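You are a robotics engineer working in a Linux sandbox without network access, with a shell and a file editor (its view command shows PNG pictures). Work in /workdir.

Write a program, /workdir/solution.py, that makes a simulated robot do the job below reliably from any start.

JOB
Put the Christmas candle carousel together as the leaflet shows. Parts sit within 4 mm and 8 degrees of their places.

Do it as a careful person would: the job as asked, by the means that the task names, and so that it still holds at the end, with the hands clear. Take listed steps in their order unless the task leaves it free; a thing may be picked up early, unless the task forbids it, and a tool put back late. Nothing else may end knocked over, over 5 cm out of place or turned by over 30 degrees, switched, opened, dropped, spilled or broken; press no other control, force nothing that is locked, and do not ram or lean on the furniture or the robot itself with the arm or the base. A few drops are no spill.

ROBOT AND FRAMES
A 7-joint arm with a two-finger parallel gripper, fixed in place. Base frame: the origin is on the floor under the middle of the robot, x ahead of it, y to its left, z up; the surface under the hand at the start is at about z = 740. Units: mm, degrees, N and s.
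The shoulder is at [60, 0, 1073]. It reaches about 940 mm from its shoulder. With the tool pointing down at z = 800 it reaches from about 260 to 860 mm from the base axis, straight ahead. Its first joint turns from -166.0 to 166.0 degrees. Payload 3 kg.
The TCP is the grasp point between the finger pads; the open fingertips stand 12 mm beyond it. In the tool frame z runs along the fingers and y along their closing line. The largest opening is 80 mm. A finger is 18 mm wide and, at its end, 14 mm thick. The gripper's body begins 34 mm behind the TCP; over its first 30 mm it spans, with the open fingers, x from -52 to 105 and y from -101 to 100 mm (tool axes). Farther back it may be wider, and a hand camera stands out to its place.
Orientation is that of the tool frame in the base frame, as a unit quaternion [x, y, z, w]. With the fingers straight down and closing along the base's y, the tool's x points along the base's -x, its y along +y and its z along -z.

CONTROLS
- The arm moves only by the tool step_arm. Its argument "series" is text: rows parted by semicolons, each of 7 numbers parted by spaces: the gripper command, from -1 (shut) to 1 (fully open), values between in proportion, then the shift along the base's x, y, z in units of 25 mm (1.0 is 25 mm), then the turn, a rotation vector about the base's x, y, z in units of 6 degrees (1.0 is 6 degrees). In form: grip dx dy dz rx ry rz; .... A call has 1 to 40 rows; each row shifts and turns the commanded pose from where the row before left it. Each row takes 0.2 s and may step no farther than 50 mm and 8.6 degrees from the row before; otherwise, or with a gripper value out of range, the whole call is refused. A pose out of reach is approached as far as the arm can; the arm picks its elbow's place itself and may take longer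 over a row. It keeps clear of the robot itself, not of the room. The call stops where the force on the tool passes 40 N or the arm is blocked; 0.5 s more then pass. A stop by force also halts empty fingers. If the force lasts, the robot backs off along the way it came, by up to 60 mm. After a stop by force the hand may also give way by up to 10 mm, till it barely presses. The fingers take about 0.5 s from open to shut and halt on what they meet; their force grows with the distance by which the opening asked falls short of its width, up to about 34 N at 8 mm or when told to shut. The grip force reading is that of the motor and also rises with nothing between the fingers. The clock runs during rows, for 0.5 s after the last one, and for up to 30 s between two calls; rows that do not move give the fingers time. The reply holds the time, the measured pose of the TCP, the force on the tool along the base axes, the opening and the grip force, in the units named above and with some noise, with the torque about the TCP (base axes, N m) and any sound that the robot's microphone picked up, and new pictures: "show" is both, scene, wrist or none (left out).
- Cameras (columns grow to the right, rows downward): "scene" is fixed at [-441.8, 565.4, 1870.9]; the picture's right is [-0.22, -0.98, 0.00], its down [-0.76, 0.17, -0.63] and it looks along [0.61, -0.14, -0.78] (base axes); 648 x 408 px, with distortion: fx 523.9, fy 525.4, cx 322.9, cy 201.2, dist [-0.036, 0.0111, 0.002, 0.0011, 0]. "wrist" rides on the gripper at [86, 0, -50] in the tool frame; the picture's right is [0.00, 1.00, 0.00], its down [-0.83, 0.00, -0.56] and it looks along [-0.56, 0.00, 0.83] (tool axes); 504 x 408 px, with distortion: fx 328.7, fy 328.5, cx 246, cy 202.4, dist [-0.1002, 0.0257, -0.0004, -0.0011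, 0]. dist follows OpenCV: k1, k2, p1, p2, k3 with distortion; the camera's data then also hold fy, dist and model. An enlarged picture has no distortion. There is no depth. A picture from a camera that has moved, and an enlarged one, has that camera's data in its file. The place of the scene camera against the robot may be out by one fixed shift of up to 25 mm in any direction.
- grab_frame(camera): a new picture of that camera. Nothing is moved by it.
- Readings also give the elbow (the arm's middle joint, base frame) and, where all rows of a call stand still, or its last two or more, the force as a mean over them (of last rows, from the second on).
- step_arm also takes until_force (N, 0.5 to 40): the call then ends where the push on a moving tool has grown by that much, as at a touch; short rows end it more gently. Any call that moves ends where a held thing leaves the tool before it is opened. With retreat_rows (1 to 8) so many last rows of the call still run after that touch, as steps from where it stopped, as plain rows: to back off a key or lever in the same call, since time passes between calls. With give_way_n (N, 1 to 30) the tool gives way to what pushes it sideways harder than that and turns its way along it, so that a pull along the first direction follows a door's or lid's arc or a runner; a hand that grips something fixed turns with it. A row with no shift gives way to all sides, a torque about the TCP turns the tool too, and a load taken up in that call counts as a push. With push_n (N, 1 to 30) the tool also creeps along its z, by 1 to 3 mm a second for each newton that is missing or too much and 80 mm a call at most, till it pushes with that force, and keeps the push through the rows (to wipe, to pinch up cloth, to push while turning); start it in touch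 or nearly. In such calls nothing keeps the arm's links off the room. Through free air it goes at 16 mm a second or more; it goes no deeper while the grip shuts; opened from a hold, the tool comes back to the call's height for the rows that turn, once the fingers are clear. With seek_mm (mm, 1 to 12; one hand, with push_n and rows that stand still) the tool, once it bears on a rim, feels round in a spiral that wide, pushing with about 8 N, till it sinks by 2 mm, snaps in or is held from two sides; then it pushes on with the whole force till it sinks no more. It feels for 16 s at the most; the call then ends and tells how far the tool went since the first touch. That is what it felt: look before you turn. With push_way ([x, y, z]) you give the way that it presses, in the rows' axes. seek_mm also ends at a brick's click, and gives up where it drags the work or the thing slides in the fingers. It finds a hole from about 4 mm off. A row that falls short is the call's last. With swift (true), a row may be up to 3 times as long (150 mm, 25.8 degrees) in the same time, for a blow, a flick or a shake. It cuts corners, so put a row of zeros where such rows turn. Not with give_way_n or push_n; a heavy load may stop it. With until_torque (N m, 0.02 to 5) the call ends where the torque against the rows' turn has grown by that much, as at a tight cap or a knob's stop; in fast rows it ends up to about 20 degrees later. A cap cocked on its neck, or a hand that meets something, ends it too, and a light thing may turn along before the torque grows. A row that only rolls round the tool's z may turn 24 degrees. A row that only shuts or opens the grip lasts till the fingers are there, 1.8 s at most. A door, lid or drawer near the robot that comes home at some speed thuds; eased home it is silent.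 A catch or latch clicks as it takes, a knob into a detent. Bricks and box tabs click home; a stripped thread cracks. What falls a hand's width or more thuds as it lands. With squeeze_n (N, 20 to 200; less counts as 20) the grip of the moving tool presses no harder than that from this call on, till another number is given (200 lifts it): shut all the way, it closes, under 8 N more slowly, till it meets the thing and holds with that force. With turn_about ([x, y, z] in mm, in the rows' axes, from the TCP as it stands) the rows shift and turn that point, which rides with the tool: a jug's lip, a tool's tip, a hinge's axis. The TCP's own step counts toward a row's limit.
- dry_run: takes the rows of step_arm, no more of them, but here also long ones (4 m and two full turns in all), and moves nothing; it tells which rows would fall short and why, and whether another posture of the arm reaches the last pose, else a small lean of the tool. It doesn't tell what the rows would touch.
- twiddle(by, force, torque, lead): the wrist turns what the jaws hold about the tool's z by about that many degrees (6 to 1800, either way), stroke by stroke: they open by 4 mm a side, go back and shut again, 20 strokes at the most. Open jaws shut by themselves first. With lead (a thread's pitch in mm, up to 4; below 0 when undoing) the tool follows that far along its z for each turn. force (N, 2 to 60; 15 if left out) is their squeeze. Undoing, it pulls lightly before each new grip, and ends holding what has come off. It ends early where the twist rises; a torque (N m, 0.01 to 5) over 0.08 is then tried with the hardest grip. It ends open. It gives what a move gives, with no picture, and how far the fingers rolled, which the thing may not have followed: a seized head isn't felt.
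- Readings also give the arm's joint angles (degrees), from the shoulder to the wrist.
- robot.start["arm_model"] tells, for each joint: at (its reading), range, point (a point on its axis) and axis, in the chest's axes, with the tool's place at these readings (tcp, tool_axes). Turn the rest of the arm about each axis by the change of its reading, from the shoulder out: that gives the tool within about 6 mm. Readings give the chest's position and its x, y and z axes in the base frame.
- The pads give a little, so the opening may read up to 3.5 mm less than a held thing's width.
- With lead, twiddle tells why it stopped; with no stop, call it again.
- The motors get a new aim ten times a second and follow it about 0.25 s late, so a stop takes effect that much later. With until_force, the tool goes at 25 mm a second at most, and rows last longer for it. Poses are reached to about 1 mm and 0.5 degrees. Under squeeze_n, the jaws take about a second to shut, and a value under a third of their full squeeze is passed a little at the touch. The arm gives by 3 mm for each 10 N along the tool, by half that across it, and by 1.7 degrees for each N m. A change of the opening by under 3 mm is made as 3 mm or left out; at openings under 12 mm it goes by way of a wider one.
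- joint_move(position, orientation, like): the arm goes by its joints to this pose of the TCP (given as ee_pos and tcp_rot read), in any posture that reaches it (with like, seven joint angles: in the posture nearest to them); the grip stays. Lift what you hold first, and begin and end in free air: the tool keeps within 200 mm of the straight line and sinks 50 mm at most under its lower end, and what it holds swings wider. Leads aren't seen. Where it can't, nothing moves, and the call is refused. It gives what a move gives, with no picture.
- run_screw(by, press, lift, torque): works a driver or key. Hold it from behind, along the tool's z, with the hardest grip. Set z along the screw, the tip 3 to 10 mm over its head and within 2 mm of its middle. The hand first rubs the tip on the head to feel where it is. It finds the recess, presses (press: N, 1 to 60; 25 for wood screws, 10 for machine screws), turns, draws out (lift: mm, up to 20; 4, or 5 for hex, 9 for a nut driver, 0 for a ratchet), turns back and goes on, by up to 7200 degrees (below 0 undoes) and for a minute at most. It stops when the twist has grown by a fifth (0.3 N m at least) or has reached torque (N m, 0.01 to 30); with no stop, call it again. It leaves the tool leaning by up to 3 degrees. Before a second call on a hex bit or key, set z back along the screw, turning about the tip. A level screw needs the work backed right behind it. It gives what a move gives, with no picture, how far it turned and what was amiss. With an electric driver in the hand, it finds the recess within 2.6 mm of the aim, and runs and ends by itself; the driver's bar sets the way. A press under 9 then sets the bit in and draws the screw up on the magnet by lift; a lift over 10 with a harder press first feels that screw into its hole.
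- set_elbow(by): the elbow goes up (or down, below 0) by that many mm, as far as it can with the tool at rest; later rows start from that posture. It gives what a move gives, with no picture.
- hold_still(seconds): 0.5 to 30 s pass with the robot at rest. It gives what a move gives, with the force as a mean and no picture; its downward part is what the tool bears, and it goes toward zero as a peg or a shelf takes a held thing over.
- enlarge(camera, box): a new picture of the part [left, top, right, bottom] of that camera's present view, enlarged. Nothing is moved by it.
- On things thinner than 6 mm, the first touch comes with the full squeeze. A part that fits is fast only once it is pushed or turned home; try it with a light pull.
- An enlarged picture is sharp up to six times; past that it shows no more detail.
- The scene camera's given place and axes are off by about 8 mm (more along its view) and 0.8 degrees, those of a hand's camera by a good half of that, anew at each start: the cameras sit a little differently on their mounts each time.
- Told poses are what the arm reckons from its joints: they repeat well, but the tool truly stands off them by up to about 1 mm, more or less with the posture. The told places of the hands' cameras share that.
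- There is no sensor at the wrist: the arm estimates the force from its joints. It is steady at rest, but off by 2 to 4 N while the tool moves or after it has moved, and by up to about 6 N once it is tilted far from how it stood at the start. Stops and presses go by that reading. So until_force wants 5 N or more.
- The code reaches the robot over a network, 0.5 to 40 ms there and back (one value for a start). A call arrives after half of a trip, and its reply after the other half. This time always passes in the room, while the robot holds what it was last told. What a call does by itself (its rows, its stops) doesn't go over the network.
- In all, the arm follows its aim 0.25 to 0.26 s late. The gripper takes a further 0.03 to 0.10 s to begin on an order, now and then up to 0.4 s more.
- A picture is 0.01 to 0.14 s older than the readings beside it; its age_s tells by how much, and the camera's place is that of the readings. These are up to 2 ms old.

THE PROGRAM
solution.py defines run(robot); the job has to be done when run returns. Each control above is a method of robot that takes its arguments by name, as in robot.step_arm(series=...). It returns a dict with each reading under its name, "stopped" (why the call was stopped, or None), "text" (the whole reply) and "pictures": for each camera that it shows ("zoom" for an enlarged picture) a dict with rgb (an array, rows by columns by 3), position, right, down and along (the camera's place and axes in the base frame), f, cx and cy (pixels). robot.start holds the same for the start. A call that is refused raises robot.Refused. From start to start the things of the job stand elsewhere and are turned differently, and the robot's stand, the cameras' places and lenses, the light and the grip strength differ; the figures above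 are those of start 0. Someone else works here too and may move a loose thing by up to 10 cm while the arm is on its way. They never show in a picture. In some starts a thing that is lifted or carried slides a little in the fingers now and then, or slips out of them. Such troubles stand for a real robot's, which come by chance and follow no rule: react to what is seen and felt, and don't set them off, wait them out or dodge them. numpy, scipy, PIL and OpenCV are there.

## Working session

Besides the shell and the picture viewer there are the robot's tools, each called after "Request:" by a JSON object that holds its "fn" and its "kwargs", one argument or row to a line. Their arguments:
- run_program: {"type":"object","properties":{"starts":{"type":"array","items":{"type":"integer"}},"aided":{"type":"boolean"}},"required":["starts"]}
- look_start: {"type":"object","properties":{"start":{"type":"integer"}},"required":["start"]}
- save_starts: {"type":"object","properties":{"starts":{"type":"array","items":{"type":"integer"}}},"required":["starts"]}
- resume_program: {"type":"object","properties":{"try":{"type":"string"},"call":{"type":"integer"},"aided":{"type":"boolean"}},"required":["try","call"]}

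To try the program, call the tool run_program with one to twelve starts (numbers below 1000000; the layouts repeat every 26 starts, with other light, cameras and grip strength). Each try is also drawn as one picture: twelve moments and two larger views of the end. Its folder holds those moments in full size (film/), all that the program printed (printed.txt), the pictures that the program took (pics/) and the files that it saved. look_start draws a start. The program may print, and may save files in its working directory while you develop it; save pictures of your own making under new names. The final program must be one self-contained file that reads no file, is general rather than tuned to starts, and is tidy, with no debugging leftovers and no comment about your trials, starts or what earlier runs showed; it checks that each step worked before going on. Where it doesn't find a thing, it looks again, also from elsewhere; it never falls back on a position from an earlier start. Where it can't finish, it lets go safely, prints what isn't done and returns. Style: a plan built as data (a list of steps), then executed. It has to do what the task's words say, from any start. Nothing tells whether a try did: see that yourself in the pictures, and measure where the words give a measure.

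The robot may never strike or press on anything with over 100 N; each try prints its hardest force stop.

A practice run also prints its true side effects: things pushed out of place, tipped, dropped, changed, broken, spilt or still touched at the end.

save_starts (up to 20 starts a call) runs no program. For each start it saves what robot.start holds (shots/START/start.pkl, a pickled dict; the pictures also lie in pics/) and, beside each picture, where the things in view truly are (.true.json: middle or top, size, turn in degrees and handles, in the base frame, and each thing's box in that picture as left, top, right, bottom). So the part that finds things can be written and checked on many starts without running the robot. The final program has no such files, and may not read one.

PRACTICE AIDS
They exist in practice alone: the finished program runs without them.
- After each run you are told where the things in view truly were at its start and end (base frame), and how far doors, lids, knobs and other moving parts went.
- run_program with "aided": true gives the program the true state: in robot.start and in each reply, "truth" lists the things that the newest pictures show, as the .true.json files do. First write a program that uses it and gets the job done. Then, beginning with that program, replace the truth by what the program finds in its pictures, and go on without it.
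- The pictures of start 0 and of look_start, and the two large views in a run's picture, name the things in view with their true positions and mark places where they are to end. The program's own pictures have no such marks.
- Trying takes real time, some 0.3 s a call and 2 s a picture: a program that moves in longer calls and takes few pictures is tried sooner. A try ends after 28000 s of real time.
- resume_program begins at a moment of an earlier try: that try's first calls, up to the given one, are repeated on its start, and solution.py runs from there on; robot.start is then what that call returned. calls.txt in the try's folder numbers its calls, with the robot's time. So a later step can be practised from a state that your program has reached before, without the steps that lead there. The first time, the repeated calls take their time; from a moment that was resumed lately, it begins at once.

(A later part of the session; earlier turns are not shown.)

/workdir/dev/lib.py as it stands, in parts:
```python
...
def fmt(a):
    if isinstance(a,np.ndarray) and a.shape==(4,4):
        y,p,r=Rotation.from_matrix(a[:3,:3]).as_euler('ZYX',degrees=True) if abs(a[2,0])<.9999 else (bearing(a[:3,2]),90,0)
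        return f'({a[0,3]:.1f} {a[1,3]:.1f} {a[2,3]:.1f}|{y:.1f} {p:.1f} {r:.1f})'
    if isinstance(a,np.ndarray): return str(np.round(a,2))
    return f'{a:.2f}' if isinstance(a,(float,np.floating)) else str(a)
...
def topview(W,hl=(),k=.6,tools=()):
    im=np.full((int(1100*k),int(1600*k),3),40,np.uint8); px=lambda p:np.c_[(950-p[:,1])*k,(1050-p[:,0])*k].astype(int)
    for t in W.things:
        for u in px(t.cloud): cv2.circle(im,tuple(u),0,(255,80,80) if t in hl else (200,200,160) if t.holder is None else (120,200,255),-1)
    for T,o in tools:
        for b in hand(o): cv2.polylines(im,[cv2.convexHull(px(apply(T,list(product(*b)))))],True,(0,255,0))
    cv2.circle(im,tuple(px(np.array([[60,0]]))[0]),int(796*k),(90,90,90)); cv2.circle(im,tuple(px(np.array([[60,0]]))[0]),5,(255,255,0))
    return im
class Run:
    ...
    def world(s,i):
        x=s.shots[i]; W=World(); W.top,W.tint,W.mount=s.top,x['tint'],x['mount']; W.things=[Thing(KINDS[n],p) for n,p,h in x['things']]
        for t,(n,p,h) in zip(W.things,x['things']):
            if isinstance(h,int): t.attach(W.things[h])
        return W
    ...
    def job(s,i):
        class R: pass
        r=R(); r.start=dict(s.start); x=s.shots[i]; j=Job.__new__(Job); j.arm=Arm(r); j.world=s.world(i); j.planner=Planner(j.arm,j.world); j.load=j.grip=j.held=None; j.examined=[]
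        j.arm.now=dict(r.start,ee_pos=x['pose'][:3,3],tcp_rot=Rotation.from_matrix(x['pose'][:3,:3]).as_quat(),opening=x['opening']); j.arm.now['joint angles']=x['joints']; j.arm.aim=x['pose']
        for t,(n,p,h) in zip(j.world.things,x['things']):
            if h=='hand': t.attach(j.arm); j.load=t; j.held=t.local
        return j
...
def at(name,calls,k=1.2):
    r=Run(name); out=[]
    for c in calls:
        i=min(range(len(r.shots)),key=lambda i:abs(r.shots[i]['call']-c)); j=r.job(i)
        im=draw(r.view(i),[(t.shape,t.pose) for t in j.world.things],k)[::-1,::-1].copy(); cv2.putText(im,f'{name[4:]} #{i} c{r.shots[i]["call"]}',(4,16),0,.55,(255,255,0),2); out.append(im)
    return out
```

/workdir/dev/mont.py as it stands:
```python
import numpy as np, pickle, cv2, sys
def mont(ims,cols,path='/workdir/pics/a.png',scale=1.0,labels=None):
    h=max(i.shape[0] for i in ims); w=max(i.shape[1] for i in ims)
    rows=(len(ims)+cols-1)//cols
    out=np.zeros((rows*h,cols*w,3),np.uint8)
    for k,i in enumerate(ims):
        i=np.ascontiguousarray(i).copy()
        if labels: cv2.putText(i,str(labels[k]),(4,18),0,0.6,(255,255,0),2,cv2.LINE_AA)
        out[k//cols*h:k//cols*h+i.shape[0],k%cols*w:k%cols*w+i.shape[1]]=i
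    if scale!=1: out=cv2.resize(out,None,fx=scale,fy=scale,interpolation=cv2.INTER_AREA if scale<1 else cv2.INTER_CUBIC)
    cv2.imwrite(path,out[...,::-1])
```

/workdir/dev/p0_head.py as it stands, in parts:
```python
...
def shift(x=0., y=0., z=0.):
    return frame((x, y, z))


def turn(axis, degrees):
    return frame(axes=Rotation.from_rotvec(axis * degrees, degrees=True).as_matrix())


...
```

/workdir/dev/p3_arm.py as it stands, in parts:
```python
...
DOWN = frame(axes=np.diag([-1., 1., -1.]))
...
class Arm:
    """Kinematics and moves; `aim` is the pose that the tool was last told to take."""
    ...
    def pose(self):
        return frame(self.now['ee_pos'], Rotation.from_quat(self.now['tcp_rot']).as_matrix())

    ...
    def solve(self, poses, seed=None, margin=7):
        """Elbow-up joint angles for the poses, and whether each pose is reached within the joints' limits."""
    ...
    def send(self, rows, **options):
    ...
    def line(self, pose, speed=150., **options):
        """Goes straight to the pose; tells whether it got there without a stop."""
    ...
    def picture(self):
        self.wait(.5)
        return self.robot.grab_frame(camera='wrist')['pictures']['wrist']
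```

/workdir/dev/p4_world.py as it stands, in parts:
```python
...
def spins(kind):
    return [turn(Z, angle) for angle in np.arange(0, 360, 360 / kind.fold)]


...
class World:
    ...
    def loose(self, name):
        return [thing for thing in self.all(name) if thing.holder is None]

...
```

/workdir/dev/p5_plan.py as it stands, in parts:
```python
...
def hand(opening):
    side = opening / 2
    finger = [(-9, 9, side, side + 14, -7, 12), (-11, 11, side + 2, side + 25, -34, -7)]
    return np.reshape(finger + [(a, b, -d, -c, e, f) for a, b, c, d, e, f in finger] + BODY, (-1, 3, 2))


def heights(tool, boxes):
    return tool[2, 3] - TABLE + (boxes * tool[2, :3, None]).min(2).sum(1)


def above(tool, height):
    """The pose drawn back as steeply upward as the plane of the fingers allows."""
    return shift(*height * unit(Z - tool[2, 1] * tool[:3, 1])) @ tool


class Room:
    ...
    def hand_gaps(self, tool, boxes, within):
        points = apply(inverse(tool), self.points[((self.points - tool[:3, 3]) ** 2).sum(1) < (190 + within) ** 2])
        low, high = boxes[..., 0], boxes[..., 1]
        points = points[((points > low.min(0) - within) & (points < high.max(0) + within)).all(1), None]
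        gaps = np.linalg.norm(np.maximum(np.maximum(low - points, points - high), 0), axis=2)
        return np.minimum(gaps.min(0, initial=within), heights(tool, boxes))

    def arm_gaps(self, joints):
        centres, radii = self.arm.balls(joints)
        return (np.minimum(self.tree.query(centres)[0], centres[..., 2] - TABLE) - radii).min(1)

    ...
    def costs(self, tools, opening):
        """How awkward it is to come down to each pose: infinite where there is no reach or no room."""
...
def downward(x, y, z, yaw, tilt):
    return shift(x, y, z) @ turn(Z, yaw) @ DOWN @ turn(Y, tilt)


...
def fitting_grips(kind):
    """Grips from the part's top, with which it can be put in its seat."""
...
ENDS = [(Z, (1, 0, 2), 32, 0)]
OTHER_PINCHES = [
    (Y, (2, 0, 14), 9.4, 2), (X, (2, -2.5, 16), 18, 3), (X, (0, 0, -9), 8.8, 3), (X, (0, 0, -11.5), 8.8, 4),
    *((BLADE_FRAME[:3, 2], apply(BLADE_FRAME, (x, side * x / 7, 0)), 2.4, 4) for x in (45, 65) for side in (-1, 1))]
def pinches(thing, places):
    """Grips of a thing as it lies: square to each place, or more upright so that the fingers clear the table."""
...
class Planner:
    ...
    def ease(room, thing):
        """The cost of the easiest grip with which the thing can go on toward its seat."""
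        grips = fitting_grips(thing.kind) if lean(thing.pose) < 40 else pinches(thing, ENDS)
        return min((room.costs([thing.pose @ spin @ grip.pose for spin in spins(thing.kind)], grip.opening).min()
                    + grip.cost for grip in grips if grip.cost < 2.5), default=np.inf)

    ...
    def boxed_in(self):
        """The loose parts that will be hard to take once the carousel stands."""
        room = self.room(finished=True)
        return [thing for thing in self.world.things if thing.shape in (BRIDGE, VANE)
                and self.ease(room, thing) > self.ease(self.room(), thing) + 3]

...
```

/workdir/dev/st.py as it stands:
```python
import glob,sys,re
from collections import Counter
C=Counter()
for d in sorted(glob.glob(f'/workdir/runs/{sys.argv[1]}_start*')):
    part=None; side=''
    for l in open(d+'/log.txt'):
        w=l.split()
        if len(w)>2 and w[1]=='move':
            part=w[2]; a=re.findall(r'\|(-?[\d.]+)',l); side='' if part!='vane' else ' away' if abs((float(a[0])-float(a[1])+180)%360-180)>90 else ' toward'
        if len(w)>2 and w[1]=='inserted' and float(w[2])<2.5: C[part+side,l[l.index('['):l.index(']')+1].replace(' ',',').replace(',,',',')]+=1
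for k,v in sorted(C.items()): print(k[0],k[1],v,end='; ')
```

```bash
cd /workdir/dev && cat > t6.py <<'E'
from lib import *
ims=[]
for name,c in (('020_start14',307),('020_start25',125),('020_start15',623),('020_start12',646)):
    r=Run(name); i=max(k for k in range(len(r.shots)) if r.shots[k]['call']<=c); W=r.world(i)
    print(name,[(t.kind.name,fmt(t.pose)) for t in W.things if t.holder is None and t.kind.name in('leaflet','bridge','tree','vane','vane rack','post rack')])
    ims.append(topview(W,k=.5))
mont(ims,2)
E
python3 t6.py; ./lg 020_start15 575 625 170; sed -n 48,56p ../runs/020_start17/calls.txt | cut -c1-400
```

```text
020_start14 [('leaflet', '(542.7 718.0 740.5|-50.1 0.1 -0.2)'), ('vane rack', '(618.6 265.7 740.0|135.0 -0.0 -0.4)'), ('post rack', '(137.7 630.0 740.2|134.4 0.0 -0.0)'), ('bridge', '(183.1 460.1 739.0|148.0 0.1 -0.1)'), ('vane', '(416.0 238.1 745.8|60.0 -9.4 -90.0)'), ('vane', '(624.9 111.3 745.7|-15.0 -9.4 -90.1)'), ('vane', '(768.2 117.5 745.8|-53.1 -9.4 -90.0)'), ('vane', '(720.6 434.1 745.5|-141.5 -9.4 -90.0)'), ('vane', '(629.3 467.1 745.8|-180.0 -9.4 -90.0)'), ('vane', '(757.1 381.3 745.8|-98.3 -9.3 -90.0)')]
020_start25 [('leaflet', '(545.5 643.6 739.8|-48.4 0.1 0.2)'), ('vane rack', '(727.5 238.9 739.6|128.5 -0.1 -0.3)'), ('post rack', '(204.4 582.8 740.2|133.6 -0.2 -0.1)'), ('bridge', '(232.7 429.4 739.9|145.4 -0.1 -0.1)'), ('tree', '(387.9 830.2 739.9|0.0 0.0 0.0)'), ('tree', '(545.9 445.3 771.7|33.2 -0.1 0.2)'), ('vane', '(846.0 9.8 745.7|83.5 -6.8 -80.0)'), ('vane', '(749.3 321.2 745.4|-71.9 -6.9 -80.0)'), ('vane', '(690.1 425.0 745.3|-11.0 -9.5 -90.1)'), ('vane', '(776.5 177.7 761.5|38.7 2.7 0.1)'), ('vane', '(729.8 34.7 745.6|154.1 -9.5 -89.9)'), ('vane', '(552.4 240.1 745.4|-144.4 -9.6 -89.9)')]
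020_start15 [('leaflet', '(503.3 641.0 739.6|-46.5 0.1 0.0)'), ('vane rack', '(617.6 195.4 740.2|135.2 -0.2 0.2)'), ('post rack', '(199.1 573.1 739.8|131.8 0.0 -0.3)'), ('vane', '(564.8 489.9 745.5|129.4 -9.4 -90.0)'), ('vane', '(442.1 380.6 902.9|-47.6 -1.2 1.8)')]
020_start12 [('leaflet', '(766.5 494.8 740.6|-44.0 -0.1 -0.1)'), ('vane rack', '(740.6 151.9 740.4|129.7 0.1 -0.3)'), ('post rack', '(316.7 531.1 739.8|138.4 0.2 -0.3)'), ('vane', '(547.9 340.0 903.8|-46.6 -1.3 1.5)'), ('vane', '(917.0 216.3 745.8|-77.8 -9.4 -90.0)')]
 576   sight vane (744.5 79.7 810.5|134.5 -11.8 -88.8) 0.72 131
#105  581 move vane 9.40 3.08 (742.3 77.1 754.4|128.0 -0.1 -28.0) tool (732.2 71.6 775.5|128.0 -0.1 152.0)
#106  585   sight vane (741.1 78.6 754.4|132.9 0.1 -28.8) 0.85 179
 585 TROUBLE something has been moved
#107 #108 #109  596 follow (428.6 396.3 739.8|135.3 0.0 0.0) 0.75 518
 596 move vane 9.40 2.95 (741.1 78.5 754.4|132.9 -0.1 -28.7) tool (731.3 72.1 775.5|132.9 -0.1 151.3)
#110  601   sight vane (741.1 78.7 754.4|132.8 0.2 -28.9) 0.81 197
 604   gripped 9.60 (731.9 72.4 775.7|132.8 -0.2 151.3)
 608   sight vane (716.4 55.3 814.7|132.7 -0.1 -28.0) 0.63 235
#111  613   sight vane (441.6 380.7 952.1|-47.4 -1.4 1.2) 0.62 227
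#112  616   sight vane (442.8 380.2 926.7|-48.0 -1.0 1.7) 0.63 229
#113  618   inserted -0.33 [0 0] [ 0.7 -1.2  1.2] (442.8 377.9 934.8|-48.1 -1.0 -178.2)
#114  623   sight hub (429.5 396.4 884.7|11.7 -1.1 2.0) 0.67 1015
 623   sight vane (443.3 379.9 902.2|-48.0 4.6 0.5) 0.68 225
 623   seat 0.26 3.66
 623   seat 0.26 3.66
 623   seat 0.26 3.66
 623 TROUBLE no vane can be taken
48 87.3 s joint_move
49 88.3 s hold_still
50 88.3 s grab_frame
51 89.1 s step_arm
52 91.4 s step_arm
53 92.8 s step_arm
54 93.9 s step_arm
55 94.8 s step_arm
56 95.8 s hold_still
```

View /workdir/pics/a.png

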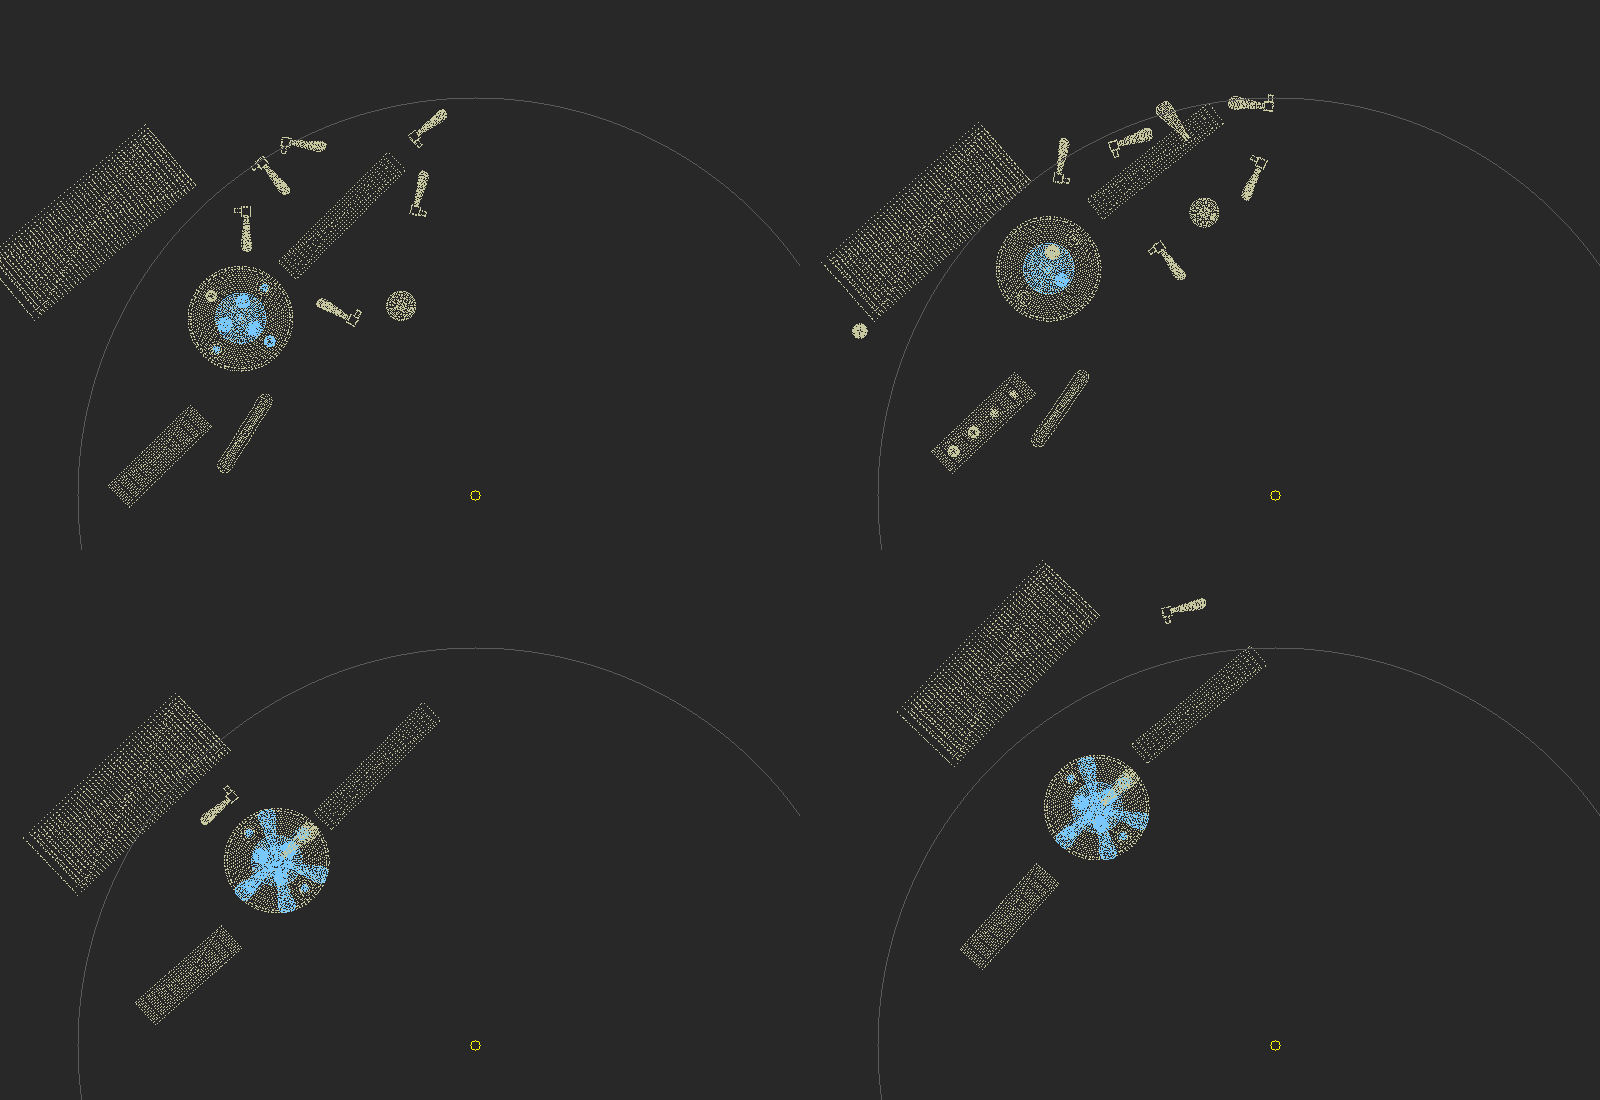

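```bash
cd /workdir/dev && cat > t7.py <<'E'
from lib import *
r=Run('020_start25'); j=r.job(28); arm=j.arm
print(arm.limits)
for margin in (7,2):
  for z in (755,771,785):
    out=[]
    for tilt in (24,36,46,56,66,76):
        R=np.arange(800,960,2.)
        best=0
        for yaw,sg in ((0,1),(180,-1)):
          for s in (1,-1):
            T=[downward(60+x,0,z,yaw,s*tilt) for x in R]
            if T[0][0,2]<0: continue
            q,ok=arm.solve(T,margin=margin)
            if ok.any() and R[ok].max()>best: best=R[ok].max(); qq=q[ok][-1]
        out.append(f'{tilt}:{best:.0f}')
    print(margin,z,out,qq)
for tilt in (36,46,56,66,76,-46,-56,-66):
    T=downward(0,0,740+31,0,tilt); print(tilt,T[:3,2],heights(T,hand(39)).round(0))
E
python3 t7.py; ls ../runs | awk -F_ '{print $1}' | uniq -c | tail -8; for r in 016 017 018 019 020; do echo $r $(ls ../runs | grep ^$r | sed 's/.*start//'); done; cat p_test.py
```

```text
[[-164.  -99. -164.    6. -164.  -33. -209.]
 [ 164.   99.  164.  174.  164.  179.  119.]]
7 755 ['24:864', '36:882', '46:888', '56:880', '66:862', '76:0'] [ -0.02  91.7    0.    44.91  -0.   -22.6   -0.01]
7 771 ['24:868', '36:886', '46:894', '56:888', '66:872', '76:0'] [ -0.02  91.46   0.    42.58  -0.   -20.04  -0.  ]
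7 785 ['24:870', '36:890', '46:898', '56:894', '66:880', '76:0'] [ -0.02  91.25   0.    40.61  -0.   -17.86  -0.  ]
2 755 ['24:864', '36:882', '46:888', '56:884', '66:870', '76:0'] [ -0.02  96.95   0.    34.79  -0.   -17.73  -0.  ]
2 771 ['24:868', '36:886', '46:894', '56:892', '66:878', '76:0'] [ -0.02  96.07   0.    33.79  -0.01 -15.85  -0.  ]
2 785 ['24:870', '36:890', '46:898', '56:896', '66:884', '76:862'] [  -0.02   97.      0.     36.19    0.    -29.2  -180.01]
36 [-0.59  0.   -0.81] [ 16.  30.  16.  30.  47.  55.  73.  36. 117.  98.  93. 107.]
46 [-0.72  0.   -0.69] [ 16.  28.  16.  28.  40.  46.  61.  24. 120.  93.  74.  91.]
56 [-0.83  0.   -0.56] [ 17.  26.  17.  26.  33.  37.  47.  12. 121.  86.  55.  73.]
66 [-0.91  0.   -0.41] [ 18.  24.  18.  24.  27.  28.  33.   1. 120.  77.  35.  54.]
76 [-0.97  0.   -0.24] [ 19.  22.  19.  22.  20.  18.  19.  -9. 115.  67.  14.  34.]
-46 [ 0.72  0.   -0.69] [ 16.  28.  16.  28.  40.  46.  61.  75. -11.  21.  74.  91.]
-56 [ 0.83  0.   -0.56] [ 17.  26.  17.  26.  33.  37.  47.  71. -30.   3.  55.  73.]
-66 [ 0.91  0.   -0.41] [ 18.  24.  18.  24.  27.  28.  33.  65. -47. -14.  35.  54.]
      1 013
      8 014
      2 015
      3 016
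      1 017
     12 018
     12 019
     12 020
016 12 22 3
017 12
018 0 1 10 11 12 2 4 5 6 7 8 9
019 13 14 15 16 17 18 19 20 21 22 23 3
020 12 13 14 15 16 17 18 20 21 23 24 25
from lib import *
ims={}
class R:
    def __init__(s,st): s.start=st
def dry(j,s):
    W=j.world; out=[]; t=time.time()
    def apply_move(m,tag):
        c=j.planner.goal_costs(j.planner.room(m.thing),m.goals,m.grip); g=m.goals[c.argmin()]
        if not g.holder or m.thing.shape is VANE or m.cost>6: out.append(f"{tag}{'' if g.holder else '^' if g.lands[2,3]>750 else '*'}{m.grip.width:.0f}:{m.cost:.0f}/{lean(m.thing.pose@m.spin@m.grip.pose@DOWN):.0f}")
        m.thing.holder=g.holder; m.thing.pose=g.lands; return g
    for x in j.planner.boxed_in():
        ms=j.planner.moves_aside(x)
        if ms: apply_move(min(ms,key=lambda m:m.cost),'early-'+x.kind.name[:1])
        else: out.append('early-none')
    for step in [s for s in PLAN for _ in s.seats]:
        for k in range(4):
            try: m=j.planner.next_move(step)
            except Trouble as e:
                L=[x for x in W.all(step.part) if x.holder is None]; out.append('FAIL '+' '.join(fmt(x.pose) for x in L)); ims[s]=topview(W,L,.4); break
            if apply_move(m,step.part[:1]).holder: break
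        else: out.append('LOOP')
    print(s,round(time.time()-t),'s:',' '.join(out),flush=True)
if __name__=='__main__':
  for s in eval(sys.argv[1]):
    d,T,V=load(s); j=Job(R(d['start'])); W=j.world; W.map_table(V[:9])
    W.things=[Thing(KINDS[n],p) for n,p in pickle.load(open(f'w{s}.pkl','rb'))]; dry(j,s)
  if ims: mont(list(ims.values()),3,labels=list(ims))
```

```bash
cd /workdir/dev && ./lg 020_start16 400 560 170 | grep -v -e ' seat ' -e 'sight hub' | head -70; ./lg 020_start17 60 130 170 | grep -v -e ' seat ' | head -30; ./lg 020_start17 290 350 170 | grep -v -e ' seat '
```

```text
 402   sight vane (802.9 7.1 814.8|131.8 -6.3 -79.3) 0.71 288
#78  406   sight vane (830.0 105.1 810.6|136.7 -11.6 -89.7) 0.18 304
 406   slid (0.7 -0.3 -0.5|-1.3 -1.1 -12.5) 0.64
#79  411 move vane 9.40 1.18 (829.0 104.2 754.5|130.5 -0.2 -28.5) tool (819.0 98.2 775.6|130.5 -0.2 151.5)
#80  415   sight vane (829.6 105.5 754.8|132.6 -0.2 -28.9) 0.70 206
 418   gripped 9.10 (820.2 98.8 775.9|132.3 -0.5 151.6)
 422   sight vane (804.9 83.5 816.2|131.8 -0.8 -28.8) 0.70 216
#81  427   sight vane (491.2 380.1 951.0|-46.9 1.7 0.1) 0.61 210
 427   slid (-0.1 -0.1 -0.2|-0.4 2.7 0.6) 0.66
 430   sight vane (491.1 380.2 925.7|-47.5 0.4 2.5) 0.67 199
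 432   inserted -0.10 [0 0] [0.9 0.3 0.7] (491.0 379.3 934.6|-47.0 -2.5 -178.2)
 437   sight vane (491.1 379.6 902.4|-46.4 4.9 0.4) 0.67 202
 437 move vane 32 5.31 (566.2 58.8 745.5|-54.5 -9.4 -90.1) tool (568.4 59.1 753.5|-54.5 0.0 179.9)
#85  441   sight vane (566.0 57.2 745.7|-55.4 -9.0 -90.3) 0.81 274
 444   gripped 31.50 (568.2 57.1 753.8|-55.7 0.1 179.8)
 448   sight vane (565.7 56.9 815.9|-55.4 -8.9 -90.1) 0.78 327
#86  449 STOP joint_move the held thing left the tool; the commanded pose is now the measured one [724.1  81.6 826.3]
 450 TROUBLE the vane slipped out of the fingers
#87 #88 #89  460 follow (478.2 396.7 740.1|134.1 0.0 0.0) 0.80 322
 460 move vane 32 9.88 (802.7 370.0 745.7|-158.7 -6.6 -79.9) tool (803.6 368.3 756.1|-157.6 24.0 -180.0)
#90  464   sight vane (800.6 370.4 746.1|-158.8 -6.1 -79.3) 0.80 228
 467   gripped 31.50 (801.4 368.9 756.4|-157.7 24.1 -179.8)
 471   sight vane (800.3 371.0 815.6|-158.5 -6.3 -79.8) 0.36 118
#91  475   sight vane (831.4 105.6 810.6|138.0 -11.9 -91.0) 0.42 124
#92  480 move vane 9.40 2.22 (829.3 103.6 754.5|130.6 -0.2 -28.7) tool (819.3 97.6 775.5|-49.4 0.2 -151.3)
#93  485   sight vane (830.4 105.1 754.7|136.1 -0.7 -28.3) 0.80 221
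 488   gripped 9.10 (821.0 97.8 775.9|-44.1 0.2 -151.4)
 492   sight vane (806.8 80.5 816.4|136.0 -0.2 -28.2) 0.56 57
#94  497   sight vane (483.4 415.5 952.8|73.1 -3.0 1.2) 0.75 76
 500   sight vane (482.1 416.1 927.6|74.3 -3.0 0.0) 0.77 57
 500   slid (0.5 -0.3 0.8|-0.8 1.4 0.2) 0.84
 502   inserted 0.33 [0 0] [0.7 1.  0.2] (481.8 416.3 935.5|-105.6 3.5 -179.8)
 507   sight vane (482.6 415.8 902.9|73.4 2.6 1.3) 0.77 177
 507 move vane 8.80 13.50 (715.3 62.0 759.0|-140.9 6.5 152.0) tool (717.6 56.2 776.1|-46.2 35.7 -172.0)
#98  511   sight vane (715.5 61.1 759.2|-140.8 6.4 151.6) 0.80 290
 514   gripped 8.40 (717.8 55.4 775.7|-46.3 35.8 -172.0)
 518   sight vane (708.7 56.6 829.0|-139.8 6.1 151.7) 0.77 250
#99  519 STOP joint_move the held thing left the tool; the commanded pose is now the measured one [684.7  31.9 836.8]
 520 TROUBLE the vane slipped out of the fingers
#100 #101 #102  530 follow (478.8 396.4 740.1|134.1 0.0 0.0) 0.80 381
 530 move vane 8.80 13.78 (743.7 262.7 759.1|146.1 6.4 151.9) tool (738.7 258.8 776.2|-119.3 35.7 -172.1)
#103  535   sight vane (741.3 262.7 759.4|145.9 6.6 151.5) 0.86 260
 538   gripped 8.40 (736.2 258.5 776.4|-119.3 35.7 -172.0)
 542   sight vane (734.4 266.7 829.0|146.1 6.3 151.4) 0.66 258
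#104  548   sight vane (550.3 145.6 800.7|120.0 -7.0 -123.7) 0.84 245
#105  553 move vane 32 6.57 (549.4 145.2 745.8|120.0 -9.4 -90.0) tool (547.1 145.1 753.5|120.0 0.0 180.0)
#106  558   sight vane (549.7 148.6 745.5|116.4 -7.9 -92.7) 0.62 280
  62   sight vane (625.2 384.6 791.8|149.7 -9.5 -91.9) 0.48 298
  62   slid (1.0 0.2 -0.1|-1.4 -0.0 -4.2) 0.70
#16   67 move vane 8.80 13.34 (628.6 287.9 745.2|-60.9 -6.9 -80.0) tool (615.7 280.5 753.5|-150.9 0.0 -180.0)
#17   72   sight vane (629.1 288.7 745.3|-60.6 -7.5 -76.5) 0.84 307
  75   gripped 8.20 (615.7 281.5 754.2|-150.2 0.1 -179.7)
  79   sight vane (628.3 289.5 815.4|-61.2 -3.6 -77.1) 0.79 78
#18   84   sight vane (442.5 526.8 791.1|-60.1 -9.6 -89.9) 0.75 93
#19   89 move vane 32 8.86 (498.0 150.0 745.5|-142.3 -9.4 -89.9) tool (498.5 147.8 753.6|-142.3 0.0 -179.9)
#20   94   sight vane (498.2 151.2 745.6|-142.1 -9.4 -89.9) 0.75 336
  97   gripped 31.50 (498.3 149.7 753.6|-142.3 -0.0 179.7)
 101   sight vane (497.1 151.9 815.0|-141.7 -9.4 -88.5) 0.43 317
#21  107   sight vane (44.5 725.3 791.0|-89.8 -9.1 -90.0) 0.36 317
 107   slid (-0.1 -0.1 -1.0|5.6 -0.5 8.7) 0.45
#22  107 unload (45.0 725.7 750.1|-90.2 -4.0 -82.9)
 112   sight vane (44.3 725.7 795.3|-90.1 -4.6 -83.6) 0.53 293
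 112   slid (1.1 -0.8 -0.4|-2.2 -0.2 -2.0) 0.58
#23  117 move turntable 8 0.24 (239.3 750.3 739.7|118.3 0.0 -0.1) tool (239.0 750.2 864.7|-91.7 0.1 -179.9)
#24  122   sight turntable (238.5 750.0 739.9|120.3 0.0 -0.1) 0.71 662
 122 spin turntable (238.5 750.0 739.9|120.3 0.0 -0.1) (238.5 750.0 739.9|161.5 0.1 -0.0) [71.4 78.1 71.7 71.9]
 122 move turntable 8 0.22 (238.5 750.0 739.9|41.5 -0.1 -0.0) tool (238.4 750.0 864.9|-123.5 0.1 -180.0)
#25  126   sight turntable (238.4 750.1 740.0|41.5 -0.0 -0.0) 0.78 671
 129   gripped 8.00 (238.4 750.1 864.9|-123.5 0.2 -179.9)
 290   stop in row 4:  [ 1.3 -0.3  1.9] [454.5 214.6 825.6]
 291   inserted 11.46 [1.4 0. ] [ 1.3 -0.2  1.6] (454.6 214.6 825.7|173.1 0.5 179.9)
 294   sight candle (453.0 215.6 788.2|-6.8 0.2 0.0) 0.80 88
#55  294   sight base (404.8 276.2 740.3|38.3 0.0 0.0) 0.79 525
 296   stop in row 4:  [-3.8 -2.1  8.9] [451.6 214.  827.4]
 297   inserted 12.67 [-1.4  0. ] [ 0.1 -0.2 -0.9] (451.7 214.1 827.4|173.0 0.1 -179.9)
 300   sight candle (453.6 214.6 788.8|-6.8 0.3 -0.0) 0.81 88
#56  300   sight base (404.8 276.0 740.3|38.3 0.0 0.0) 0.80 522
 302   stop in row 5:  [2.2 1.1 1.5] [454.1 215.1 826.1]
 303   inserted 11.80 [0.  1.4] [ 2.7 -1.3  1.6] (453.9 215.6 826.4|173.0 0.2 -179.8)
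 306   sight candle (453.4 214.3 788.8|-6.9 0.3 -0.1) 0.82 89
#57  306   sight base (404.7 276.0 740.3|38.3 0.0 0.0) 0.79 512
 308   stop in row 5:  [0.8 0.8 0.9] [453.4 213.1 825.6]
 309   inserted 10.99 [ 0.  -1.4] [0.9 0.9 0.8] (453.5 213.1 825.5|173.0 0.6 179.9)
 312   sight candle (453.4 215.3 788.7|-6.8 -0.1 0.5) 0.81 88
#58  312   sight base (404.3 276.1 740.3|38.1 0.0 0.0) 0.79 521
 314   stop in row 5:  [2.  0.4 0.4] [454.6 213.4 825.6]
 315   inserted 10.93 [2.8 0. ] [1.6 0.1 0.3] (454.7 213.4 825.7|173.0 0.6 -179.7)
 318   sight candle (453.1 214.3 789.2|-6.8 -0.5 -0.2) 0.82 87
#59  318   sight base (404.6 275.9 740.3|38.1 0.0 0.0) 0.79 511
 320   stop in row 3:  [1.2 1.7 2.2] [450.5 214.5 827.6]
 321   inserted 13.38 [-2.8  0. ] [1.6 1.3 1.9] (450.5 214.4 827.5|173.0 -0.1 -179.8)
 322 unload (368.0 624.0 740.3|60.0 0.0 0.0)
 328   sight candle (367.5 624.1 785.2|60.1 -0.3 0.0) 0.85 87
#60  333 TROUBLE the candle does not go in
#61 #62 #63  344 follow (403.7 275.1 740.3|38.0 0.0 0.0) 0.74 2161
 344 move candle 14 0.17 (368.0 624.0 740.0|60.0 0.0 0.0) tool (368.0 624.0 788.0|-120.0 0.0 -180.0)
#64  348   sight candle (367.8 623.2 739.9|60.0 0.0 0.1) 0.82 122
```

```bash
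cd /workdir/dev && python3 st.py 020; ./lg 020_start17 275 290 170 | grep -v -e ' seat '; ./lg 020_start17 348 400 170 | grep -v -e ' seat ' | head -30; cat > t8.py <<'E'
from lib import *
mont(at('020_start17',[286,294,318,362],1.5),2)
E
python3 t8.py
```

```text
bridge [0,0] 10; candle [0,0] 14; candle [0.,1.4] 1; candle [1.4,0.,] 7; hub [0,0] 10; post [0,0] 22; snowman [0,0] 12; tree [0,0] 23; turntable [0,0] 12; vane away [-1.4,0.,] 1; vane away [0,0] 14; vane toward [0,0] 43;  279   sight candle (451.2 214.8 813.9|-7.2 0.1 0.2) 0.86 90
#52  279   sight base (404.6 275.9 740.3|38.3 0.0 0.0) 0.76 602
 282   sight candle (452.7 216.2 789.2|-6.7 0.3 0.3) 0.80 88
#53  282   sight base (404.4 276.1 740.3|38.2 0.0 0.0) 0.78 523
 284   stop in row 5:  [1.8 0.2 1.9] [454.  214.3 825.9]
 285   inserted 11.88 [0 0] [4.5 0.  4.2] (453.1 215.2 826.7|173.0 0.7 179.7)
 288   sight candle (452.5 215.9 789.6|-6.7 -0.2 0.2) 0.79 88
#54  288   sight base (404.8 276.0 740.3|38.3 0.0 0.0) 0.80 523
 290   stop in row 4:  [ 1.3 -0.3  1.9] [454.5 214.6 825.6]
#64  348   sight candle (367.8 623.2 739.9|60.0 0.0 0.1) 0.82 122
 351   gripped 13.90 (368.0 623.2 788.0|-120.1 0.1 179.8)
 355   sight candle (367.3 624.0 810.1|60.2 -0.5 0.0) 0.85 83
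#65  361   sight candle (451.5 213.4 814.1|-7.0 0.4 0.1) 0.85 85
#66  361   sight base (404.3 275.8 740.3|38.1 0.0 0.0) 0.77 607
 364   sight candle (452.3 215.0 789.3|-7.0 0.2 0.5) 0.81 84
#67  364   sight base (404.4 276.0 740.3|38.1 0.0 0.0) 0.80 523
 366   inserted 0.36 [0 0] [1.3 1.2 2.6] (452.7 213.4 813.7|172.8 0.1 180.0)
#68  371   sight base (404.0 275.7 740.3|37.8 0.0 0.0) 0.79 532
 371   sight candle (452.2 213.9 763.6|-7.2 1.3 -0.2) 0.81 87
 371 move post 19 0.10 (242.5 506.0 758.5|130.0 0.1 -0.2) tool (242.2 506.0 844.5|-110.0 0.1 -179.8)
#69  377   sight post (241.8 506.5 758.5|130.0 -0.0 -0.1) 0.76 292
 380   gripped 18.10 (241.9 506.6 845.3|-109.9 0.2 -179.7)
 384   sight post (242.2 505.8 828.3|69.9 -0.1 -1.1) 0.79 311
#70  387   sight post (461.8 321.9 811.0|8.1 0.2 -0.1) 0.81 314
#71  387   sight base (403.7 275.7 740.3|37.8 0.0 0.0) 0.82 466
 390   sight post (462.4 321.3 786.2|7.6 -0.2 0.1) 0.80 313
#72  390   sight base (403.6 275.9 740.3|37.9 0.0 0.0) 0.83 354
 392   inserted 0.48 [0 0] [1.5 0.  2.2] (462.3 320.2 849.3|-172.4 0.5 179.1)
#73  397   sight base (403.8 275.6 740.3|37.8 0.0 0.0) 0.78 437
 397   sight post (461.7 321.3 761.4|7.8 -0.1 -0.0) 0.81 292
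 397 move post 19 1.50 (206.9 547.9 758.3|130.0 0.1 0.0) tool (206.9 548.1 844.3|-110.0 -0.1 -179.9)
```

View /workdir/pics/a.png

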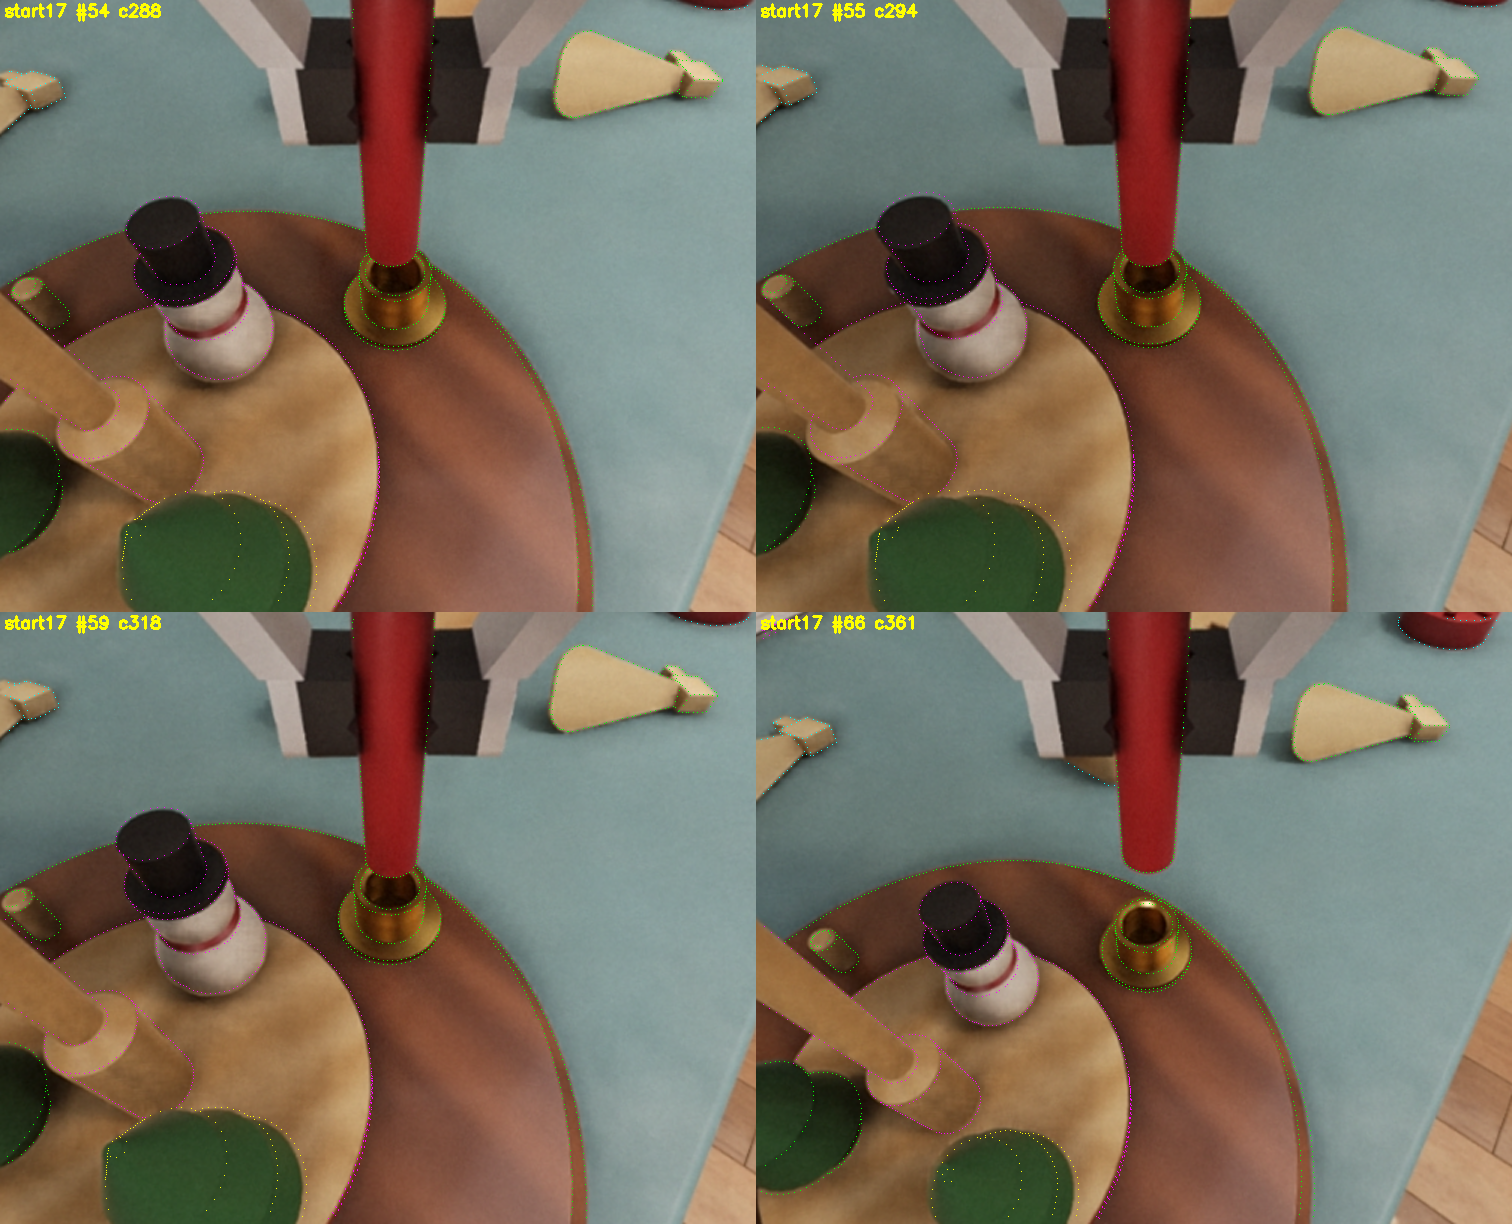

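```bash
cd /workdir/dev && cat > t9.py <<'E'
from lib import *
r=Run('020_start25'); j=r.job(28); W=j.world; P=j.planner
t=[t for t in W.loose('tree') if t.pose[2,3]<750][0]
room=P.room()
for back in (0,4,8):
  for g in fitting_grips(t.kind):
    tools=np.array([t.pose@s@g.pose@shift(z=-back) for s in spins(t.kind)])
    q,ok=j.arm.solve(tools)
    for T,qq in zip(tools[ok],q[ok]):
        print(back,fmt(T),'arm',room.arm_gaps(qq[None]).round(0),'hand',np.min([room.hand_gaps(above(T,h),hand(g.opening),12) for h in (0,12,25,45,70,110,160,220)],0).round(0),room.costs([T],g.opening).round(1))
print('--- 15')
r=Run('020_start15'); j=r.job(14); W=j.world; P=j.planner
v=min(W.loose('vane'),key=lambda t:np.linalg.norm(t.pose[:2,3]-(564,490)))
print(P.ease(P.room(),v),P.ease(P.room(finished=True),v),[fmt(t.pose) for t in P.boxed_in()])
for fin in (False,True):
  room=P.room(finished=fin)
  for pl in ENDS+OTHER_PINCHES:
    G=pinches(v,[pl]); c=[room.costs([v.pose@g.pose],g.opening)[0]+g.cost for g in G]
    print(fin,pl[2],np.round(pl[1]),len(G),np.round(min(c,default=np.inf),1))
E
python3 t9.py | head -60
```

```text
0 (387.9 830.2 770.9|60.0 -46.0 -180.0) arm [-5.] hand [ 1.  2.  7. 12.  8. 12. 12. 12. 12. 12. 12. 12.] [inf]
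0 (387.9 830.2 770.9|-120.0 46.0 180.0) arm [-5.] hand [  7.  12.   1.   2.   8.  12.  12.  12. -11.  12.  12.  12.] [inf]
0 (387.9 830.2 770.9|-105.0 46.0 180.0) arm [-7.] hand [  7.  12.   1.   0.   0.   0.  12.  12. -11.  12.  12.  12.] [inf]
4 (385.8 828.2 773.7|45.0 -46.0 -180.0) arm [8.] hand [ 1. 12.  8. 12. 12. 12. 12. 12. 12. 12. 12. 12.] [inf]
4 (386.4 827.7 773.7|60.0 -46.0 -180.0) arm [6.] hand [ 1.  6.  8. 12. 11. 12. 12. 12. 12. 12. 12. 12.] [4.4]
4 (385.8 828.2 773.7|-135.0 46.0 180.0) arm [8.] hand [ 8. 12.  1. 12. 12. 12. 12. 12. -9. 12. 12. 12.] [inf]
4 (386.4 827.7 773.7|-120.0 46.0 180.0) arm [6.] hand [ 8. 12.  1.  6. 11. 12. 12. 12. -9. 12. 12. 12.] [inf]
4 (387.1 827.4 773.7|-105.0 46.0 180.0) arm [3.] hand [ 8. 12.  1.  0.  0.  2. 12. 12. -9. 12. 12. 12.] [inf]
4 (387.9 827.3 773.7|-90.0 46.0 180.0) arm [13.] hand [ 8. 12.  3.  0.  0.  0.  1. 12. -9. 12. 12. 12.] [inf]
4 (385.5 827.9 773.1|45.0 -56.0 -180.0) arm [13.] hand [ 1. 12.  8. 12. 12. 12. 12. 12. 12. 12. 12. 12.] [5.1]
8 (385.5 826.1 777.4|60.0 -36.0 -180.0) arm [24.] hand [ 1.  9.  8. 12. 11. 12. 12. 12. 12. 12. 12. 12.] [4.3]
8 (386.6 825.7 777.4|75.0 -36.0 -180.0) arm [24.] hand [ 1.  0.  8. 12.  0.  0. 12. 12. 12. 12. 12. 12.] [inf]
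8 (385.5 826.1 777.4|-120.0 36.0 180.0) arm [24.] hand [ 8. 12.  1.  9. 11. 12. 12. 12. 12. 12. 12. 12.] [3.8]
8 (386.6 825.7 777.4|-105.0 36.0 180.0) arm [24.] hand [ 8. 12.  1.  0.  0.  0. 12. 12. 12. 12. 12. 12.] [inf]
8 (383.8 826.1 776.5|45.0 -46.0 -180.0) arm [10.] hand [ 2. 12.  8. 12. 12. 12. 12. 12. 12. 12. 12. 12.] [2.8]
8 (385.0 825.2 776.5|60.0 -46.0 -180.0) arm [12.] hand [ 1. 10.  8. 12. 12. 12. 12. 12. 12. 12. 12. 12.] [4.1]
8 (383.8 826.1 776.5|-135.0 46.0 180.0) arm [10.] hand [ 8. 12.  2. 12. 12. 12. 12. 12. -6. 12. 12. 12.] [inf]
8 (385.0 825.2 776.5|-120.0 46.0 180.0) arm [12.] hand [ 8. 12.  1. 10. 12. 12. 12. 12. -6. 12. 12. 12.] [inf]
8 (386.4 824.7 776.5|-105.0 46.0 180.0) arm [10.] hand [ 8. 12.  1.  2.  0.  5. 12. 12. -6. 12. 12. 12.] [inf]
8 (387.9 824.5 776.5|-90.0 46.0 180.0) arm [24.] hand [ 8. 12.  1.  0.  0.  0.  4. 12. -6. 12. 12. 12.] [inf]
8 (383.2 825.5 775.4|45.0 -56.0 -180.0) arm [21.] hand [ 3. 12.  8. 12. 12. 12. 12. 12. 12. 12. 12. 12.] [2.5]
8 (384.5 824.5 775.4|60.0 -56.0 -180.0) arm [4.] hand [ 1. 10.  8. 12. 12. 12. 12. 12. 12. 12. 12. 12.] [inf]
--- 15
inf inf ['(635.7 280.7 745.7|37.1 -6.9 -79.8)']
False 32 [1 0 2] 40 inf
False 9.4 [ 2  0 14] 0 inf
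False 18 [ 2. -2. 16.] 192 7.5
False 8.8 [ 0  0 -9] 108 8.1
False 8.8 [  0.   0. -12.] 108 8.4
False 2.4 [45. -6.  7.] 60 inf
False 2.4 [45.  6. 13.] 20 inf
False 2.4 [65. -8.  6.] 60 inf
False 2.4 [65.  8. 14.] 22 inf
True 32 [1 0 2] 40 inf
True 9.4 [ 2  0 14] 0 inf
True 18 [ 2. -2. 16.] 192 inf
True 8.8 [ 0  0 -9] 108 inf
True 8.8 [  0.   0. -12.] 108 inf
True 2.4 [45. -6.  7.] 60 inf
True 2.4 [45.  6. 13.] 20 inf
True 2.4 [65. -8.  6.] 60 inf
True 2.4 [65.  8. 14.] 22 inf
```

```bash
cd /workdir/dev && cp ../solution.py sol_020.py && cat p0_head.py p3_arm.py > ../solution.py && cat >> ../solution.py <<'E'

def run(robot):
    arm=Arm(robot); arm.jaws=0
    R=turn(Z,173-180)@DOWN
    def T(x,y,z): return shift(452.6+x,213.6+y,z)@R
    print(np.round(arm.pose,2),np.round(T(0,0,0),2))
    for mode in ('7','15','gw','seek'):
        out=[]
        for x,y in ((0,0),(1,0),(-1,0),(0,1),(0,-1),(1.7,0),(-1.7,0),(0,1.7),(0,-1.7),(2.5,0),(0,-2.5)):
            arm.line(T(x,y,838),25); arm.line(T(x,y,831),25)
            p=arm.pose[:2,3]-(452.6,213.6)
            if mode=='7': arm.line(T(x,y,814.5),15,until_force=7)
            elif mode=='15': arm.line(T(x,y,814.5),15,until_force=15)
            elif mode=='gw': arm.line(T(x,y,814.5),10,until_force=15,give_way_n=3)
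            else:
                if not arm.line(T(x,y,814.5),15,until_force=7):
                    t=arm.now['clock']; arm.send([np.zeros(6)]*3,push_n=8,seek_mm=3); arm.aim=arm.pose; out.append(f"S{arm.now['clock']-t:.0f}s")
                    if x>2: print(arm.now['text'][:300])
            q=arm.pose[:3,3]-(452.6,213.6,814.5)
            out.append(f'({p[0]:.1f},{p[1]:.1f})>({q[0]:.1f},{q[1]:.1f}):{q[2]:.0f}')
            arm.line(shift(z=838-arm.aim[2,3])@arm.aim,40)
        print(mode,' '.join(out))
    arm.picture()
E
sed -n 281,284p ../runs/020_start17/calls.txt
```

```text
281 386.8 s hold_still
282 386.8 s grab_frame
283 387.9 s step_arm
284 389.3 s step_arm
```

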